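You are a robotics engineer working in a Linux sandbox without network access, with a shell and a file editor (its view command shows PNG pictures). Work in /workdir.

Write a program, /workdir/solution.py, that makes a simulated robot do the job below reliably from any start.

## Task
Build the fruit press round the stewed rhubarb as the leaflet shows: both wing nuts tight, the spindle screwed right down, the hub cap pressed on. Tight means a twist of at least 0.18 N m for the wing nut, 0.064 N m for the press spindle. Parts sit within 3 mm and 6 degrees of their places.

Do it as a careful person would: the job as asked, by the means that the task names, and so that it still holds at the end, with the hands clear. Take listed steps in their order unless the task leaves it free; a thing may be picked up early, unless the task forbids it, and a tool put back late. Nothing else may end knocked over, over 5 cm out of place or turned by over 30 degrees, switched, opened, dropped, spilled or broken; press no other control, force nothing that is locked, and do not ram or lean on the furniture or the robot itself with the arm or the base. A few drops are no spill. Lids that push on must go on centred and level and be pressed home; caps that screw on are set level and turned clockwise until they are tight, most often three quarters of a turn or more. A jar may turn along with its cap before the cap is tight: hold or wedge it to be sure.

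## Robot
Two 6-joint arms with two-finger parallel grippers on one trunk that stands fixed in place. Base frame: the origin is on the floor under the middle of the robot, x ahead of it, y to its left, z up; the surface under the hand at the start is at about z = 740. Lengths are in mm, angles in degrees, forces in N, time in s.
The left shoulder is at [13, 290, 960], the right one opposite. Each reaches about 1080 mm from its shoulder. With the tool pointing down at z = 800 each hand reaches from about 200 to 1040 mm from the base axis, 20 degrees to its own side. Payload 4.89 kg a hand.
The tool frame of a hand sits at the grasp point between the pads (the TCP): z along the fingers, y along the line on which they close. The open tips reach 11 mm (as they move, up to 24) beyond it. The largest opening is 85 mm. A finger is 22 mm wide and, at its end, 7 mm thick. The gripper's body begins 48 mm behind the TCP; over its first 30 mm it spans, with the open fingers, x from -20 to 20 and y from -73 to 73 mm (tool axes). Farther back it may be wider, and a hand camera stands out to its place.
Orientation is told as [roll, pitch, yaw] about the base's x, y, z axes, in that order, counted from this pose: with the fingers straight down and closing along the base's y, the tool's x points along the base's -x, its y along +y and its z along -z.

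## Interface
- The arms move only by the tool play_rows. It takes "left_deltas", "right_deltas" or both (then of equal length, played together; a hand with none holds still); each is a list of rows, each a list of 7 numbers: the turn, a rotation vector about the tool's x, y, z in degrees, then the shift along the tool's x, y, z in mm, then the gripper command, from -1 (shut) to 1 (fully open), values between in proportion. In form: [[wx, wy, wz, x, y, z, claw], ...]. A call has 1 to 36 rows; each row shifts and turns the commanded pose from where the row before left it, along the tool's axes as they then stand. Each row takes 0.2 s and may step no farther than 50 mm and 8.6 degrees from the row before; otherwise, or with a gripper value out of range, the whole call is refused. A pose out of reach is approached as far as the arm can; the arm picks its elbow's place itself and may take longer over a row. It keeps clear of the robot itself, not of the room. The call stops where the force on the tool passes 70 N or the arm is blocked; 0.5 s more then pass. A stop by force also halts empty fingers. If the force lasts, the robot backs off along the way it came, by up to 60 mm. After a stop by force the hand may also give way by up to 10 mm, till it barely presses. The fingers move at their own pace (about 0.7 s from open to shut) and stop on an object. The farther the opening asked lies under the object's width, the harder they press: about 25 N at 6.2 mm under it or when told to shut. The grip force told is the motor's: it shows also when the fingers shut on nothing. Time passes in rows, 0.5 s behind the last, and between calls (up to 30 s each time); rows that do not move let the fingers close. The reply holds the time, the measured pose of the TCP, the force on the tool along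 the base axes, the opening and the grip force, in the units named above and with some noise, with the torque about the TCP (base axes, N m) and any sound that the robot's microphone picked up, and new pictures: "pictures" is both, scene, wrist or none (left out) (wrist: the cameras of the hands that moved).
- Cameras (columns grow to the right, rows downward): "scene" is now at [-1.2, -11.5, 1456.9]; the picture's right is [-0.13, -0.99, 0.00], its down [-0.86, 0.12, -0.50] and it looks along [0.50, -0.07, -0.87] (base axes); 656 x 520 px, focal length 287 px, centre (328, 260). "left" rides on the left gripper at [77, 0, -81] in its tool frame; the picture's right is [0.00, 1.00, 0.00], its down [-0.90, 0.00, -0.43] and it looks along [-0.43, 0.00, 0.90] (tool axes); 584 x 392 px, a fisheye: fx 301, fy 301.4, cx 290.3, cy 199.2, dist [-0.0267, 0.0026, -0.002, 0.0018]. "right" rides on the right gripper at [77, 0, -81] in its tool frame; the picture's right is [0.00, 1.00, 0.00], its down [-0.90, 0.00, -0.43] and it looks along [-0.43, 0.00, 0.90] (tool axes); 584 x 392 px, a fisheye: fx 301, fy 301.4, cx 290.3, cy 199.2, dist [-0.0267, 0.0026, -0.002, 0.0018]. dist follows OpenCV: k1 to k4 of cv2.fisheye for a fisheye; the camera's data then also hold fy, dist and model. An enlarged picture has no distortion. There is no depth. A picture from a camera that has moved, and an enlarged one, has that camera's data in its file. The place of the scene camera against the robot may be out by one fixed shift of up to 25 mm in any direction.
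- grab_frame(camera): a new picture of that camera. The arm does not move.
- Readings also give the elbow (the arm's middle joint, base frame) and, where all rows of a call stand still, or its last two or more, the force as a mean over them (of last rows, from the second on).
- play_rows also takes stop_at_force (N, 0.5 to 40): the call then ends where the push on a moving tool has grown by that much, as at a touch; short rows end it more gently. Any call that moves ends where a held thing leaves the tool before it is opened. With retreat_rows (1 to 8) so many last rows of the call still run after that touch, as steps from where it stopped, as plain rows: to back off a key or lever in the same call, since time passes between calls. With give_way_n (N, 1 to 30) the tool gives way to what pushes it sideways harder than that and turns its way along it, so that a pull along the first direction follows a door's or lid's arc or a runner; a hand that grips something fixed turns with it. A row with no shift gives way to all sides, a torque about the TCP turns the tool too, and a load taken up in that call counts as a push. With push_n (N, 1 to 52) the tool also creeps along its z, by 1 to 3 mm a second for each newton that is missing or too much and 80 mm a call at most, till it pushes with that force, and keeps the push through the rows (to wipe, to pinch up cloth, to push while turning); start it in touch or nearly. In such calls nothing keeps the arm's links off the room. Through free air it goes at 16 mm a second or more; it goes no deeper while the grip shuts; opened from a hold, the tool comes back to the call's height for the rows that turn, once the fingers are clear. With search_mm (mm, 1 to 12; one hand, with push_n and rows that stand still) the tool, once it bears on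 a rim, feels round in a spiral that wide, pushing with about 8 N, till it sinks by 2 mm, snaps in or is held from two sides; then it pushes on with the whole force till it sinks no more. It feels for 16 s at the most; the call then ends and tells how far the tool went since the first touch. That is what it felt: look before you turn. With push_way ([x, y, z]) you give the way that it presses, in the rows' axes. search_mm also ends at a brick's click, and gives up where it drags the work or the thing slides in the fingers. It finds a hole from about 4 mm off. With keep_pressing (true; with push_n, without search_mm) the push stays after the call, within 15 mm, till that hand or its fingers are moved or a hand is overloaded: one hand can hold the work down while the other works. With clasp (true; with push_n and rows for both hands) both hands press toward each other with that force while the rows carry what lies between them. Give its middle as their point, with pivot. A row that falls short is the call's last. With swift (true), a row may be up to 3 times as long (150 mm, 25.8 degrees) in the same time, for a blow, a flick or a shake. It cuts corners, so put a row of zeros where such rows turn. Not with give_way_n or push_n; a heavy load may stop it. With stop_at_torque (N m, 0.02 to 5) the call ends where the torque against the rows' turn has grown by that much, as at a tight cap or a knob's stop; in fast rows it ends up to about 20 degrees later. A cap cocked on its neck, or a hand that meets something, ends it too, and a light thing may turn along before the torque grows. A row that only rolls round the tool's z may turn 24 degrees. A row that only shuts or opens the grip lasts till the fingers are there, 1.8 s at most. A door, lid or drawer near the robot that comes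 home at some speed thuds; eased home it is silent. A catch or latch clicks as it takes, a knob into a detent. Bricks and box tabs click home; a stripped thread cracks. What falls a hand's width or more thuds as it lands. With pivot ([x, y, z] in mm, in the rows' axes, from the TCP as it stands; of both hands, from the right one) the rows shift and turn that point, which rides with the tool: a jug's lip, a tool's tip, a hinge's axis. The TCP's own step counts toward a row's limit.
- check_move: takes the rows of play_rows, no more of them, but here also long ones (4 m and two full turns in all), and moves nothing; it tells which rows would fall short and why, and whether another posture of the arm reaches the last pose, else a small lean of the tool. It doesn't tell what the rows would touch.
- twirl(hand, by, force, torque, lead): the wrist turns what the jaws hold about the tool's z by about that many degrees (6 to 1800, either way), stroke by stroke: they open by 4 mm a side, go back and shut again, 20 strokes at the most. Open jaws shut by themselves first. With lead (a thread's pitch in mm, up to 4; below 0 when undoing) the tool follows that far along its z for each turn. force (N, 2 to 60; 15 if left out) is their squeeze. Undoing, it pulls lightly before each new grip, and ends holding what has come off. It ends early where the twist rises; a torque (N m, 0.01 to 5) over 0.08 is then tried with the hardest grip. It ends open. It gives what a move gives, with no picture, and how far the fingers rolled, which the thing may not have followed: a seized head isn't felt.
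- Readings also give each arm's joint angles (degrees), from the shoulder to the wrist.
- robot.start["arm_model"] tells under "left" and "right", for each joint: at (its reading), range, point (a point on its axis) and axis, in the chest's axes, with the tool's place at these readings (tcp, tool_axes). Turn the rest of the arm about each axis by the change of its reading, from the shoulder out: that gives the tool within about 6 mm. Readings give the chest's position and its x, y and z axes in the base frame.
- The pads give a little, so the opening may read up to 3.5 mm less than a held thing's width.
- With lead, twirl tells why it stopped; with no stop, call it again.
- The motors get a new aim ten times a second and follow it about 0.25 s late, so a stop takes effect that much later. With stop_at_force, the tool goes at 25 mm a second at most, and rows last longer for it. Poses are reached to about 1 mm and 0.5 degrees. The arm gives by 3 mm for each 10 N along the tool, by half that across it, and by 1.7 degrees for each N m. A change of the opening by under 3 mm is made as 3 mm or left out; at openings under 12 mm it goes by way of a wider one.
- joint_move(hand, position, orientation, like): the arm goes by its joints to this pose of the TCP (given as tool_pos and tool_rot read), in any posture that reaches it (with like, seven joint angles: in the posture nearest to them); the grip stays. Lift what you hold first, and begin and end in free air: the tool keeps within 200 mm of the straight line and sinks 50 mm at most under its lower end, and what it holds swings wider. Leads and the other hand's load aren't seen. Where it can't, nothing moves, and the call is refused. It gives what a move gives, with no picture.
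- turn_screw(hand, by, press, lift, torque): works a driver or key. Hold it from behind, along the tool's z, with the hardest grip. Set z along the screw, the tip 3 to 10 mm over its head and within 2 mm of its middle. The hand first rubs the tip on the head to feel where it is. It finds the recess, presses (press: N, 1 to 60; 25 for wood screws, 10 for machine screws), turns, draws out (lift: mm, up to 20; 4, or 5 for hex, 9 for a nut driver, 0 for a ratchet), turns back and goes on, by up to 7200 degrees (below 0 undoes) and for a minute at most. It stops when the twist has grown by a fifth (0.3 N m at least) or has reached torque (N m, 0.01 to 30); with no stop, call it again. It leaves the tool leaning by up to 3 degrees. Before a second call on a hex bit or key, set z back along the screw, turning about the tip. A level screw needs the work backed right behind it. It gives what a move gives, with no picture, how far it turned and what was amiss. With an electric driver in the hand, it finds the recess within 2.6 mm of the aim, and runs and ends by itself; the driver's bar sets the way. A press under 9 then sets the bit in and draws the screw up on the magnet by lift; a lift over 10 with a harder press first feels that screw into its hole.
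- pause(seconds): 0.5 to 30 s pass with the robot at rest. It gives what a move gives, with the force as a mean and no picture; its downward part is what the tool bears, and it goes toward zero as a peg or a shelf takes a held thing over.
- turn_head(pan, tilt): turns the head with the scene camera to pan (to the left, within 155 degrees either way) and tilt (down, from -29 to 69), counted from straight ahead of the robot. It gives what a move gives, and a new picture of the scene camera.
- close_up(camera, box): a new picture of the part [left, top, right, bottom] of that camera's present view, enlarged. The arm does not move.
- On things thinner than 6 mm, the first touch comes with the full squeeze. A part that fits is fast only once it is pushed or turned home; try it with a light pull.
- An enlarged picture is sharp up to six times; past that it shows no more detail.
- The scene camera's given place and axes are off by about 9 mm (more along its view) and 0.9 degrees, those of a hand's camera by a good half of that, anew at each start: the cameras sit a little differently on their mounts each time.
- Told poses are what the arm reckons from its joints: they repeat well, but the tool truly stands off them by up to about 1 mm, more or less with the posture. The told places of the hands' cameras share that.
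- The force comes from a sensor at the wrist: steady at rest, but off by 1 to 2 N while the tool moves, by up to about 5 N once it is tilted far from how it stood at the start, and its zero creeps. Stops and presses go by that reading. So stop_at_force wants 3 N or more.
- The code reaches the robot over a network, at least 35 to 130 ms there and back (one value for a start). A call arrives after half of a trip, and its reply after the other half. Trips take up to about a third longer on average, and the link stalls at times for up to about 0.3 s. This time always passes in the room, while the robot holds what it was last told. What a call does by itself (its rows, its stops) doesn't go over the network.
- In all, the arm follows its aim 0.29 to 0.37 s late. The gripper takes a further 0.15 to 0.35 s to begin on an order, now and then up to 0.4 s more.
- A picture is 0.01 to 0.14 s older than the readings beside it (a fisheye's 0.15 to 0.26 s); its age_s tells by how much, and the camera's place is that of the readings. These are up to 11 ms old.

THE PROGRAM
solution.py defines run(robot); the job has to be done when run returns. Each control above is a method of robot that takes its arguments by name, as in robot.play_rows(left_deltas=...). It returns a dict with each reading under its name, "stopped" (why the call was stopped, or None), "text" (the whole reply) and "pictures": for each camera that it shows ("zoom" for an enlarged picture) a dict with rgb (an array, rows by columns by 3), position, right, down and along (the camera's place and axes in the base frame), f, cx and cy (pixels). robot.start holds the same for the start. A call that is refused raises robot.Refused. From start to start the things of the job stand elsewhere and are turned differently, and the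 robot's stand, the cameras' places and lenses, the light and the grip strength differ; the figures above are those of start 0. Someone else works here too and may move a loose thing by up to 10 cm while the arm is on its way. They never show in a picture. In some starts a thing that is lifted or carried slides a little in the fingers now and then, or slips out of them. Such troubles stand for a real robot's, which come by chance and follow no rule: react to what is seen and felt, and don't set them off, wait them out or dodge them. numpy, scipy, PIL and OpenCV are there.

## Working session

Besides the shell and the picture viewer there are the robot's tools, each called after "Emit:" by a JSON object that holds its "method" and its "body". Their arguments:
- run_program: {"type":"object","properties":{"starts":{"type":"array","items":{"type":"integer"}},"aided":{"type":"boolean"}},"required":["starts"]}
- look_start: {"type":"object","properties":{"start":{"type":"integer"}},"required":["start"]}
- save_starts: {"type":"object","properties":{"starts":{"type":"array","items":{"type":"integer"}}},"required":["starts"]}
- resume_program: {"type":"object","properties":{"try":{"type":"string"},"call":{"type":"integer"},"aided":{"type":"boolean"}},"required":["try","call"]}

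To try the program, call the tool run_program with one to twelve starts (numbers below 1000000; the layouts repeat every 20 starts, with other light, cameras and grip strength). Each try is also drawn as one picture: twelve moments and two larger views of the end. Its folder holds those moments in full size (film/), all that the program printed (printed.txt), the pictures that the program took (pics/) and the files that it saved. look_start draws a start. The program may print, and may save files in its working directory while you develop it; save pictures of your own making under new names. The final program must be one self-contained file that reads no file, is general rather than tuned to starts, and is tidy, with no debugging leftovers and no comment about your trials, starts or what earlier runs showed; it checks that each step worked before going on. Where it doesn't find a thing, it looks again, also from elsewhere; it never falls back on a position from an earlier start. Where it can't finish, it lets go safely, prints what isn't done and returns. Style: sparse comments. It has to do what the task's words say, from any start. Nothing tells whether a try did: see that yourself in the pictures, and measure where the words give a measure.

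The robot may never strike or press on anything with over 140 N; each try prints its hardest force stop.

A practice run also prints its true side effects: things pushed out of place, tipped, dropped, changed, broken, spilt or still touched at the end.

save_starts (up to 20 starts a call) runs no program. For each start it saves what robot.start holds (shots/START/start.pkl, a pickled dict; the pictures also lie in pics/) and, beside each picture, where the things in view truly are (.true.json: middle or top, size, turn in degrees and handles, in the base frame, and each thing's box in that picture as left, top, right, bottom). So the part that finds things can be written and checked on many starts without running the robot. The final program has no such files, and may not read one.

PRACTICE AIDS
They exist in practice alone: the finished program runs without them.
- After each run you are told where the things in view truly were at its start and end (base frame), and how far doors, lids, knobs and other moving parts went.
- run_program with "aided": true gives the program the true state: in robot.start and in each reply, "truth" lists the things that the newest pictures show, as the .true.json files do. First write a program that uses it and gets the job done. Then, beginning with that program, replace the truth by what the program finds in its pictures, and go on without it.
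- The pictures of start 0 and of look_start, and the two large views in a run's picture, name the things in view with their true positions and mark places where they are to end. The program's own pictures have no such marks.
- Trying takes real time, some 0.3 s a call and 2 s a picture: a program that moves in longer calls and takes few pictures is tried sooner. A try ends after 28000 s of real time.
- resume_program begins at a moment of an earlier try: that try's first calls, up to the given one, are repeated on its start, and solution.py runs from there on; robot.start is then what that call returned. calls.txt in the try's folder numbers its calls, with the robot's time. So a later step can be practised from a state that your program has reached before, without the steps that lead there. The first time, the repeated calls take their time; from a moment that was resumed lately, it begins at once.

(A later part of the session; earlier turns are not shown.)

```bash
cd /workdir && ls && wc -l src/* && cat build.py
```

```text
M0.pkl
build.py
d6.py
dev.py
ds.py
mock.py
mont.py
pics
runs
shots
solution.py
src
start0
t_body.py
t_body2.py
t_c.py
t_c2.py
t_cal.py
t_cap.py
t_col.py
t_d.py
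t_det.py
t_env.py
t_n.py
t_plan.py
t_s.py
t_sc.py
t_shape.py
t_shape2.py
t_shape3.py
t_state.py
t_truth.py
t_truth2.py
tune.py
x1.py
x2.py
x3.py
x4.py
x5.py
x6.py
  257 src/10_geometry.py
   89 src/15_arm.py
  164 src/20_parts.py
  193 src/30_vision.py
  103 src/35_detect.py
   31 src/36_scene.py
   62 src/40_bench.py
  199 src/50_arm.py
  161 src/55_plan.py
  441 src/60_job.py
  111 src/90_debug.py
   55 src/explib.py
   57 src/xarm.py
 1923 total
"""python3 build.py [final] | [stop=N] [resume=runs/xxx/stateNN.pkl] [extra=file.py]"""
import sys,glob,base64,pickle
a=dict(x.split('=') for x in sys.argv[1:] if '=' in x)
files=sorted(glob.glob('/workdir/src/[0-8]*.py'))
s=''.join(open(f).read() for f in files)
if 'final' not in sys.argv:
    s+=open('/workdir/src/90_debug.py').read()
    if 'stop' in a: s+='STOP_AT = %s\n'%a['stop']
    if 'noviews' in sys.argv: s+='SAVE_VIEWS = False\n'
    if 'resume' in a:
        raw=open(a['resume'],'rb').read(); s+='RESUME = %r\n'%base64.b64encode(raw); print('resume at call',pickle.loads(raw)['calls'])
    if 'extra' in a: s+=open(a['extra']).read()
open('/workdir/solution.py','w').write(s); print(len(s.split('\n')),'lines')
```

```bash
cd /workdir && cat src/10_geometry.py src/15_arm.py src/20_parts.py
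```

```text
"""Builds the fruit press of the leaflet with two arms and their hand cameras."""
import functools
import itertools

import cv2
import numpy as np
from scipy.spatial.transform import Rotation

UP = np.array([0.0, 0.0, 1.0])
DOWN = np.diag([-1.0, 1.0, -1.0])


# ---------------------------------------------------------------- geometry

def rot(axis, degrees):
    axis = np.eye(3)['xyz'.index(axis)] if isinstance(axis, str) else unit(axis)
    x, y, z = axis
    k = np.array([[0, -z, y], [z, 0, -x], [-y, x, 0]])
    a = np.radians(degrees)
    return np.eye(3) + np.sin(a) * k + (1 - np.cos(a)) * k @ k


def unit(v):
    v = np.asarray(v, float)
    return v / np.maximum(np.linalg.norm(v, axis=-1, keepdims=True), 1e-12)


def pose(p=(0, 0, 0), R=None):
    T = np.eye(4)
    T[:3, 3] = p
    if R is not None:
        T[:3, :3] = R
    return T


def flat(x, y, z, yaw=0.0):
    return pose((x, y, z), rot('z', yaw))


def inv(T):
    return pose(-T[:3, :3].T @ T[:3, 3], T[:3, :3].T)


def apply(T, P):
    return np.asarray(P, float) @ T[:3, :3].T + T[:3, 3]


def spread(T, P):
    """The points as each of the poses (n, 4, 4) carries them."""
    return P @ T[:, :3, :3].transpose(0, 2, 1) + T[:, None, :3, 3]


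def shifted(T, d):
    T = np.array(T, float)
    T[..., :3, 3] += d
    return T


def backed(T, distance):
    return T @ pose((0, 0, -distance))


def apart(A, B):
    """The distance and the angle between two poses."""
    cosine = (np.trace(A[:3, :3].T @ B[:3, :3]) - 1) / 2
    return np.linalg.norm(A[:3, 3] - B[:3, 3]), np.degrees(np.arccos(np.clip(cosine, -1, 1)))


def turned(T, degrees, centre, axis='z'):
    R = rot(axis, degrees)
    return pose(centre + R @ (T[:3, 3] - centre), R @ T[:3, :3])


def rotvec(R):
    return Rotation.from_matrix(R).as_rotvec(degrees=True)


def from_rotvec(v):
    return rot(v, np.linalg.norm(v)) if np.any(v) else np.eye(3)


def angle_between(a, b):
    return np.degrees(np.arccos(np.clip(unit(a) @ unit(b), -1, 1)))


def wrap(a, period=360.0):
    return (a + period / 2) % period - period / 2


def heading(v):
    return np.degrees(np.arctan2(v[1], v[0]))


def yaw_of(T):
    return heading(T[:3, 0])


def tilt_of(T):
    return angle_between(T[:3, 2], UP)


def swing(a, b):
    """The smallest rotation that takes direction a to direction b."""
    axis = np.cross(a, b)
    return rot(axis, angle_between(a, b)) if np.linalg.norm(axis) > 1e-9 else np.eye(3)


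def line_samples(a, b, spacing):
    length = np.linalg.norm(b - a)
    n = max(1, int(round(length / spacing)))
    inset = min(0.3, 1.0 / length)
    s = inset + (1 - 2 * inset) * (np.arange(n) + 0.5) / n
    return a + s[:, None] * (b - a), np.tile((b - a) / length, (n, 1))


class Prism:
    """A convex polygon (anticlockwise, in x and y) drawn out from z0 to z1."""

    def __init__(self, polygon, z0, z1, at=None, drawn=True):
        at = np.eye(4) if at is None else at
        polygon = np.asarray(polygon, float)
        n = len(polygon)
        self.corners = apply(at, np.vstack([np.c_[polygon, np.full(n, z)] for z in (z0, z1)]))
        side = np.roll(polygon, -1, 0) - polygon
        normals = np.vstack([unit(np.c_[side[:, 1], -side[:, 0], np.zeros(n)]), -UP, UP])
        self.normals = normals @ at[:3, :3].T
        self.offsets = np.sum(self.normals * self.corners[list(range(n)) + [0, n]], 1)
        self.lines = [line for i in range(n) for line in (
            (i, (i + 1) % n, i, n), (n + i, n + (i + 1) % n, i, n + 1), (i, n + i, i, (i - 1) % n))]
        self.drawn = drawn

    def distance(self, P):
        return (P @ self.normals.T - self.offsets).max(-1)

    def crossed(self, P, eye):
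        height = P @ self.normals.T - self.offsets + 0.2
        rate = (eye - P) @ self.normals.T
        t = -height / np.where(np.abs(rate) < 1e-9, 1e-9, rate)
        return np.where(rate < 0, t, 0).max(1).clip(0) < np.where(rate >= 0, t, 1).min(1).clip(None, 1)

    def edges(self, eye, spacing):
        facing = self.normals @ eye > self.offsets
        for a, b, f, g in self.lines:
            sharp = self.normals[f] @ self.normals[g] < 0.5
            if facing[f] != facing[g] or (facing[f] and sharp):
                yield line_samples(self.corners[a], self.corners[b], spacing)


def box(x, y, z0, z1, at=None, drawn=True):
    return Prism([(x[0], y[0]), (x[1], y[0]), (x[1], y[1]), (x[0], y[1])], z0, z1, at, drawn)


class Tube:
    """A cylinder along z, with or without a bore; marks are further (radius, z) circles on it."""

    def __init__(self, radius, z0, z1, bore=0.0, xy=(0, 0), marks=(), drawn=True):
        self.radius, self.bore, self.z0, self.z1 = radius, bore, z0, z1
        self.origin = np.array([*xy, 0.0])
        self.circles = [(r, z) for r in (radius, bore) if r for z in (z0, z1)] + list(marks)
        a = np.arange(16) * np.pi / 8
        ring = radius * np.c_[np.cos(a), np.sin(a)]
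        self.corners = np.vstack([np.c_[ring, np.full(16, z)] for z in (z0, z1)]) + self.origin
        self.drawn = drawn

    def distance(self, P):
        r = np.linalg.norm((P - self.origin)[..., :2], axis=-1)
        across = np.maximum(r - self.radius, self.bore - r if self.bore else -np.inf)
        along = np.maximum(self.z0 - P[..., 2], P[..., 2] - self.z1)
        return np.hypot(across.clip(0), along.clip(0)) + np.maximum(across, along).clip(None, 0)

    def crossed(self, P, eye):
        ray, P = eye - P, P - self.origin
        a = np.sum(ray[:, :2] ** 2, 1) + 1e-9
        b = np.sum(ray[:, :2] * P[:, :2], 1) / a

        def within(radius):
            half = np.sqrt((b * b - (np.sum(P[:, :2] ** 2, 1) - radius ** 2) / a).clip(0))
            return -b - half, -b + half

        rise = np.where(np.abs(ray[:, 2]) < 1e-9, 1e-9, ray[:, 2])
        ends = np.sort([(self.z0 + 0.2 - P[:, 2]) / rise, (self.z1 - 0.2 - P[:, 2]) / rise], 0)
        enter, leave = within(self.radius - 0.2)
        enter, leave = np.maximum(enter, ends[0]).clip(0), np.minimum(leave, ends[1]).clip(None, 1)
        if not self.bore:
            return enter < leave
        hollow = within(self.bore + 0.2)
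        return (enter < leave) & ((enter < hollow[0]) | (leave > hollow[1]))

    def edges(self, eye, spacing):
        for radius, z in self.circles:
            yield circle_samples(self.origin + z * UP, radius, spacing)
        eye = eye - self.origin
        reach = np.hypot(eye[0], eye[1])
        if reach > self.radius + 1 and self.z1 - self.z0 > 3:
            for sign in (-1, 1):
                a = np.arctan2(eye[1], eye[0]) + sign * np.arccos(self.radius / reach)
                foot = self.origin + self.radius * np.array([np.cos(a), np.sin(a), 0])
                yield line_samples(foot + self.z0 * UP, foot + self.z1 * UP, spacing)


class Ring(Tube):
    """A torus round z."""

    def __init__(self, radius, z, girth):
        super().__init__(radius + 0.7 * girth, z - 0.7 * girth, z + 0.7 * girth, radius - 0.7 * girth)
        self.core, self.girth = (z * UP, radius), girth
        self.corners = Tube(radius + girth, max(0, z - girth), z + girth).corners

    def edges(self, eye, spacing):
        P, tangent = circle_samples(*self.core, spacing)
        aside = self.girth * unit(np.cross(tangent, eye - P))
        return [(P + aside, tangent), (P - aside, tangent)]


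def circle_samples(centre, radius, spacing):
    n = max(16, int(2 * np.pi * radius / spacing))
    a = 2 * np.pi * np.arange(n) / n
    c, s, o = np.cos(a), np.sin(a), np.zeros(n)
    return centre + radius * np.c_[c, s, o], np.c_[-s, c, o]


class Shape:
    """Solids, and circles (x, y, z, radius) that show on them."""

    def __init__(self, solids, circles=(), spacing=1.5):
        self.solids, self.circles, self.spacing = solids, circles, spacing
        self.corners = np.vstack([s.corners for s in solids])
        self.middle = (self.corners.min(0) + self.corners.max(0)) / 2
        self.reach = np.linalg.norm(self.corners - self.middle, axis=1).max()

    def filling(self, step):
        spans = [np.arange(a + step / 2, b, step) for a, b in zip(self.corners.min(0), self.corners.max(0))]
        P = np.stack(np.meshgrid(*spans), -1).reshape(-1, 3)
        return P[self.distance(P) < 0] if len(P) else P

    def cloud(self):
        return np.vstack([self.corners, self.filling(max(4.0, self.reach / 10))])

    def distance(self, P):
        return np.min([s.distance(P) for s in self.solids], 0)

    def hides(self, P, eye):
        ray = unit(eye - P)
        near = np.linalg.norm(np.cross(self.middle - P, ray), axis=1) < self.reach
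        hidden = np.zeros(len(P), bool)
        if near.any():
            hidden[near] = np.any([s.crossed(P[near], eye) for s in self.solids], 0)
        return hidden

    def edges(self, eye):
        """Points and tangents of the edges that an eye sees."""
        found = [e for s in self.solids if s.drawn for e in s.edges(eye, self.spacing)]
        found += [circle_samples(np.array(c[:3], float), c[3], self.spacing) for c in self.circles]
        P, tangent = np.vstack([e[0] for e in found]), np.vstack([e[1] for e in found])
        seen = ~self.hides(P, eye)
        return P[seen], tangent[seen]


# ---------------------------------------------------------------- the arms' build

SIDE = {'left': 1, 'right': -1}
LENS = np.array([77.0, 0.0, -81.0])
GAZE = np.array([-0.4307, 0.0, 0.9024])
UPPER_ARM, FOREARM, WRIST_OFFSET, WRIST_LINK, TOOL_LENGTH = 425.0, 392.0, 134.0, 100.0, 242.0
JOINT_RANGE = np.array([[-170, 170], [-95, 112], [15, 156], [-66, 273], [30, 150], [-170, 170]])


def arm_base(hand):
    return np.array([60.0, 420.0 * SIDE[hand], 960.0])


def solve_arm(hand, T):
    """Joint angles and link points for tool poses (n, 4, 4); nan where they are out of reach."""
    s, base = SIDE[hand], arm_base(hand)
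    x, z = T[:, :3, 0], T[:, :3, 2]
    wrist = T[:, :3, 3] - TOOL_LENGTH * z
    d = wrist - base
    with np.errstate(invalid='ignore'):
        pan = np.arctan2(d[:, 1], d[:, 0]) + s * np.arcsin(WRIST_OFFSET / np.hypot(d[:, 0], d[:, 1]))
        ahead = np.c_[np.cos(pan), np.sin(pan), 0 * pan]
        across = np.c_[-np.sin(pan), np.cos(pan), 0 * pan]
        link = unit(np.cross(z, across))
        knuckle = wrist - WRIST_LINK * link
        out, up = np.sum((knuckle - base) * ahead, 1), knuckle[:, 2] - base[2]
        bend = np.arccos((out ** 2 + up ** 2 - UPPER_ARM ** 2 - FOREARM ** 2) / (2 * UPPER_ARM * FOREARM))
    lift = np.arctan2(out, up) - np.arctan2(FOREARM * np.sin(bend), UPPER_ARM + FOREARM * np.cos(bend))
    droop = np.arctan2(-link[:, 2], np.sum(link * ahead, 1))
    sway = np.pi / 2 + s * np.arcsin(np.sum(z * across, 1).clip(-1, 1))
    roll = -s * np.arctan2(np.sum(np.cross(-link, x) * z, 1), -np.sum(link * x, 1))
    q = np.degrees(np.c_[-s * pan, lift, bend, lift + bend - droop, sway, roll])
    elbow = base + UPPER_ARM * (np.sin(lift)[:, None] * ahead + np.cos(lift)[:, None] * UP)
    inward = -s * WRIST_OFFSET * across
    points = dict(shoulder=base + inward, upper_elbow=elbow + inward, elbow=elbow,
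                  forearm_end=knuckle - inward, knuckle=knuckle, wrist=wrist)
    return q, points


def tool_pose(hand, q):
    """The tool's pose at these joint angles."""
    s = SIDE[hand]
    droop, pan = q[1] + q[2] - q[3], rot('z', -s * q[0])
    wrist = (UPPER_ARM * rot('y', q[1])[:, 2] + FOREARM * rot('y', q[1] + q[2])[:, 2]
             + WRIST_LINK * rot('y', droop)[:, 0] - (0, s * WRIST_OFFSET, 0))
    R = pan @ rot('y', droop) @ rot('x', s * (q[4] - 90)) @ rot('z', s * q[5]) @ DOWN
    return pose(arm_base(hand) + pan @ wrist + TOOL_LENGTH * R[:, 2], R)


def segment_distance(P, a, b):
    ab = b - a
    t = (np.sum((P - a) * ab, -1) / np.sum(ab * ab, -1)).clip(0, 1)
    return np.linalg.norm(P - a - t[..., None] * ab, axis=-1)


def within_reach(hand, T, slack=0.0):
    """Which of the tool poses the arm takes without meeting a joint's end or its own upper arm."""
    q, points = solve_arm(hand, T)
    fine = np.all((q >= JOINT_RANGE[:, 0] - slack) & (q <= JOINT_RANGE[:, 1] + slack), 1)
    for P, room in ((points['wrist'], 235), (T[:, :3, 3], 170), (T[:, :3, 3] + T[:, :3, :3] @ LENS, 125)):
        fine &= segment_distance(P, points['shoulder'], points['upper_elbow']) > room - 3 * slack
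    return fine


@functools.lru_cache(None)
def hand_spheres(opening):
    """The gripper and its camera as spheres (x, y, z, radius) in the tool's frame."""
    y, z = opening / 2, reach_of_tips(opening)
    knuckle = np.array([52 + opening / 12, -65 - opening / 3.5])
    finger = [(x, y + 3.5, z - back, 3.5) for x in (-7.5, 0, 7.5) for back in (3.5, 9, 15, 22, 30)]
    finger += [(x, y + out, z - 0.5, 0.5) for x in (-10.5, 10.5) for out in (0.5, 6.5)]
    finger += [(x, y + out, z - back, 8) for x in (-6, 6) for out, back in ((7, 33), (15, 43), (24, 52))]
    finger += [(x, *point, 14) for x in (-8, 8) for point in (knuckle, (knuckle + (y + 20, z - 56)) / 2)]
    body = [(0, side, -67, 21) for side in (-20, 0, 20)] + [(0, 0, -back, 43) for back in (100, 130, 160)]
    body += [(-45, side, -back, 24) for side in (-15, 15) for back in (95, 120)]
    body += [(55, 0, -100, 22), (84, -10, -88, 22), (84, 10, -88, 22)]
    return np.array(finger + [(x, -y, z, r) for x, y, z, r in finger] + body)


def arm_spheres(hand, T, opening):
    """Middles (n, m, 3) and radii of spheres that cover the hand, the wrist and the forearm."""
    local, p = hand_spheres(round(opening)), solve_arm(hand, T)[1]
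    links = [(p['wrist'] + 45 * T[:, :3, 2], 48), (p['wrist'], 62), ((p['wrist'] + p['knuckle']) / 2, 50),
             (p['knuckle'], 62), ((p['knuckle'] + p['forearm_end']) / 2, 50), (p['forearm_end'], 62)]
    links += [(p['forearm_end'] + share * (p['elbow'] - p['forearm_end']), 55) for share in (0.2, 0.4, 0.6)]
    middles = np.concatenate([spread(T, local[:, :3]), np.stack([P for P, _ in links], 1)], 1)
    return middles, np.r_[local[:, 3], [radius for _, radius in links]]


# ---------------------------------------------------------------- the parts, as measured on the kit

TABLE_HEIGHT, MAT_THICKNESS = 740.0, 9.0
PLATE_TOP, PAN_FLOOR, RHUBARB, SHOULDER, STUD_TOP = 24.0, 28.0, 73.0, 126.0, 181.5
POST, BLOCK_OFFSET = 100.0, 20.0
UPRIGHT, LYING, FLIPPED = np.eye(3), rot('x', 90), rot('x', 180)
ROUND = 0


def arc(radius, angles):
    return radius * np.c_[np.cos(np.radians(angles)), np.sin(np.radians(angles))]


def spun(degrees):
    return pose(R=rot('z', degrees))


class Pinch:
    """A place for the pads: its middle, the headings on which they may close, and how deep the tips go.

    A rough one serves only to move the part to a better place.
    """

    def __init__(self, middle, headings, width, depths, cost=0.0, leans=(0, 12, 24, 36, 48, 60), rough=False):
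        self.middle, self.headings, self.width = np.array(middle, float), headings, width
        self.depths, self.cost, self.leans, self.rough = depths, cost, leans, rough


ANY = range(0, 180, 15)


class Kind:
    """A sort of part. period: its symmetry about z; rests: how it may be found lying."""

    def __init__(self, name, colour, shape, period=ROUND, pinches=(), rests=(UPRIGHT,), reversible=False):
        self.name, self.colour, self.shape, self.period = name, colour, shape, period
        self.pinches, self.rests, self.reversible = pinches, rests, reversible

    def resting(self, R, xy, ground):
        """The pose with this orientation, its middle over xy and its lowest point on the ground."""
        middle = R @ self.shape.middle
        return pose((*(xy - middle[:2]), ground - (self.shape.corners @ R[2]).min()), R)

    def turns(self, rest, step):
        """The orientations that look different while it lies that way."""
        span = self.period if abs(rest[2, 2]) > 0.9 else 180 if self.reversible else 360
        n = max(1, int(np.ceil(span / step)))
        return [rot('z', span * i / n) @ rest for i in range(n)]

    def flipped(self, T):
        return T @ turned(np.eye(4), 180, self.shape.middle, 'x')

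    def likenesses(self, T, step=15):
        """The poses in which the part looks as it does at T."""
        ways = [T, self.flipped(T)] if self.reversible else [T]
        return np.array([way @ spun(a) for way in ways for a in range(0, 360, self.period or step)])


def wall_pinches(radius, z, width, depth, step):
    return [Pinch((*arc(radius, a)[0], z), [a], width, [depth], leans=(0, 12)) for a in range(0, 360, step)]


def bar_pinches(y, z, width, depths, offset):
    return [Pinch((x, y, z), [90], width, depths, abs(x)) for x in (0, -offset, offset)]


WING = [(7.5, 1.3), (15.4, 4.1), (20.8, 13.1), (20, 21.6), (14.6, 21.7), (7.5, 11.4)]

MAT = Kind('mat', 'blue', Shape([box((-410.4, 410.4), (-163.8, 163.8), -MAT_THICKNESS, 0)], spacing=6), 180)
LEAFLET = Kind('leaflet', 'grey', Shape(
    [box((-219, 219), (0, 310), -2, 0, pose(R=rot('x', 53))),
     Prism([(6, 0), (245, 0), (190, 244)], -219, 219, pose(R=rot('z', 90) @ LYING), drawn=False)], spacing=6), 360)
BASE = Kind('base', 'red', Shape(
    [box((-120, 120), (-85, 85), 3, 19.5), box((-115, 115), (-80, 80), 0, PLATE_TOP, drawn=False)]
    + [box((75, 88), (-3, 3), PLATE_TOP, 32, spun(a), drawn=False) for a in range(45, 360, 90)]
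    + [tube for x in (-POST, POST) for tube in (
        Tube(12, PLATE_TOP, 28.7, xy=(x, 0), drawn=False), Tube(7.5, 19, 122, xy=(x, 0)),
        Tube(8, 120, 125.6, xy=(x, 0), drawn=False), Tube(3.8, 125, 179.3, xy=(x, 0)))],
    [(x, 0, z, r) for x in (-POST, POST) for z, r in ((28.7, 12), (125.6, 8))], 2.5), 180)
STAND = Kind('spindle stand', 'wood', Shape([box((-20, 20), (-20, 20), 0, 32)], [(0, 0, 32, 7.7)]), 90)
REST = Kind('washer rest', 'wood', Shape([box((-22, 22), (-5, 5), 0, 8)], spacing=1), 180)
PAN = Kind('juice pan', 'grey', Shape(
    [Tube(74.3, 0, 24, 71), Tube(71, 0, 4, drawn=False)]
    + [box((56.5, 60), (-3.5, 3.5), 4, 10, spun(a)) for a in range(0, 360, 60)], spacing=2),
    60, wall_pinches(72.6, 16, 4, 8, 30))
BASKET = Kind('basket', 'warm', Shape(
    [box((48.5, 55.2), (-6.7, 6.7), 0, 75, spun(a)) for a in range(0, 360, 20)]
    + [Tube(48.5, 0, 45, drawn=False)], spacing=4), 20, wall_pinches(51.8, 62, 6.5, 11, 20))
BOARD = Kind('half-round board', 'wood', Shape(
    [Prism(arc(46, np.linspace(1.3, 178.7, 13)), 0, 12), box((-32.7, 32.7), (13, 27), 12, 31)], spacing=2),
    360, bar_pinches(20, 23, 14, (7, 5, 3), 12))
BLOCK = Kind('pressing block', 'brown', Shape([box((-40, 40), (-10, 10), 0, 20)]),
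             180, bar_pinches(0, 11, 20, (7, 5, 3), 15))
PAD = Kind('pressure pad', 'black', Shape([Tube(29, 0, 14, marks=[(8, 14)])]),
           ROUND, [Pinch((0, 0, 7), ANY, 58, (4.5, 3, 1.5))])
COLLAR = Kind('spacer collar', 'black', Shape([Tube(11, 0, 24, 5)], spacing=1),
              ROUND, [Pinch((0, 0, 12), ANY, 22, (7, 5, 3))], (UPRIGHT, LYING), True)
BEAM = Kind('cross beam', 'red', Shape(
    [box((-118, 118), (-17, 17), 0, 20)],
    [(0, 0, 20, 13), (0, 0, 20, 7), (POST, 0, 20, 4.7), (-POST, 0, 20, 4.7)], 2),
    180, bar_pinches(0, 11, 34, (7, 5, 3), 15))
WASHER = Kind('washer', 'mirror', Shape([Tube(12, 0, 3, 4.7)], spacing=1),
              ROUND, [Pinch((0, 0, 1.5), ANY, 24, (2.3, 1.2), leans=[0])], reversible=True)
NUT = Kind('wing nut', 'gold', Shape(
    [Tube(8.25, 0, 12.2, 5)] + [Prism(WING, -1.6, 1.6, pose(R=rot('z', a) @ LYING)) for a in (0, 180)], spacing=1),
    180, [Pinch((0, 0, 17), [0], 41.5, (8.5, 7.5, 6, 4.5, 3), leans=(0, 12, 24))], (UPRIGHT, LYING, rot('x', 127)))
SPINDLE = Kind('spindle', 'mirror', Shape(
    [Tube(3.5, 0, 14), Tube(6.2, 14, 48), Tube(15, 48, 64), Tube(4.5, 64, 96)], spacing=1),
    ROUND, [Pinch((0, 0, 56), ANY, 30, (7, 5, 3)), Pinch((0, 0, 34), ANY, 12, (6, 4), 20, (0, 24), True),
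            Pinch((0, 0, 78), ANY, 9, (6, 4), 40, (0, 24), True)], (UPRIGHT, LYING))
WHEEL = Kind('hand wheel', 'black', Shape(
    [Tube(13, 0, 22, 5.3), Ring(39.7, 3, 4.5)]
    + [box((13, 35.5), (-2.9, 2.9), 2.2, 7.6, spun(a)) for a in range(0, 360, 60)]),
    60, [Pinch((0, 0, 16), ANY, 26, (6, 4.5, 3), leans=(0, 12, 24))])
CAP = Kind('hub cap', 'gold', Shape([Tube(11, 0, 13.4)], spacing=1),
           ROUND, [Pinch((0, 0, 7), ANY, 22, (4.5, 3, 1.5))], (UPRIGHT, LYING))
KIT = {PAN: 1, BASKET: 1, BEAM: 1, WHEEL: 1, PAD: 1, BOARD: 2, BLOCK: 2, STAND: 1, SPINDLE: 1,
       NUT: 2, CAP: 1, COLLAR: 2, REST: 2, WASHER: 2}


class Thing:
    def __init__(self, kind, T):
        self.kind, self.shape, self.T = kind, kind.shape, T
        self.fitted = False

    @property
    def middle(self):
        return apply(self.T, self.shape.middle)

    @property
    def top(self):
        return apply(self.T, self.shape.corners)[:, 2].max()

    @property
    def bottom(self):
        return apply(self.T, self.shape.corners)[:, 2].min()

    def distance(self, P):
        return self.shape.distance(apply(inv(self.T), P))


def reach_of_tips(opening):
    """How far the finger tips stand beyond the TCP: they swing forward as they shut."""
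    return np.sqrt(57.5 ** 2 - (opening / 2 - 5.5) ** 2) - 33


def finger_outline(opening):
    """One finger as convex polygons in the tool's y and z, each with its half width."""
    y, z = opening / 2, reach_of_tips(opening)
    knuckle = (55 + opening / 12, -63 - opening / 3.5)
    return [([(y, z), (y, z - 38), (y + 7, z - 38), (y + 7, z)], 11),
            ([(y + 7, z - 18), (y + 7, z - 50), (y + 32, z - 52), (y + 14, z - 34)], 13.5),
            ([(y + 2, z - 40), (6, -80), (knuckle[0] + 7, knuckle[1] - 8), (knuckle[0] + 7, knuckle[1] + 4),
              (y + 32, z - 48)], 19.5)]


@functools.lru_cache(None)
def fingers(opening):
    side_view = np.array([[0.0, 0, 1], [1, 0, 0], [0, 1, 0]])
    solids = [Prism(polygon, -half, half, pose(R=rot('z', a) @ side_view))
              for a in (0, 180) for polygon, half in finger_outline(opening)]
    return Shape(solids + [box((-20, 20), (-30, 30), -80, -48), Tube(38, -150, -70)])
```

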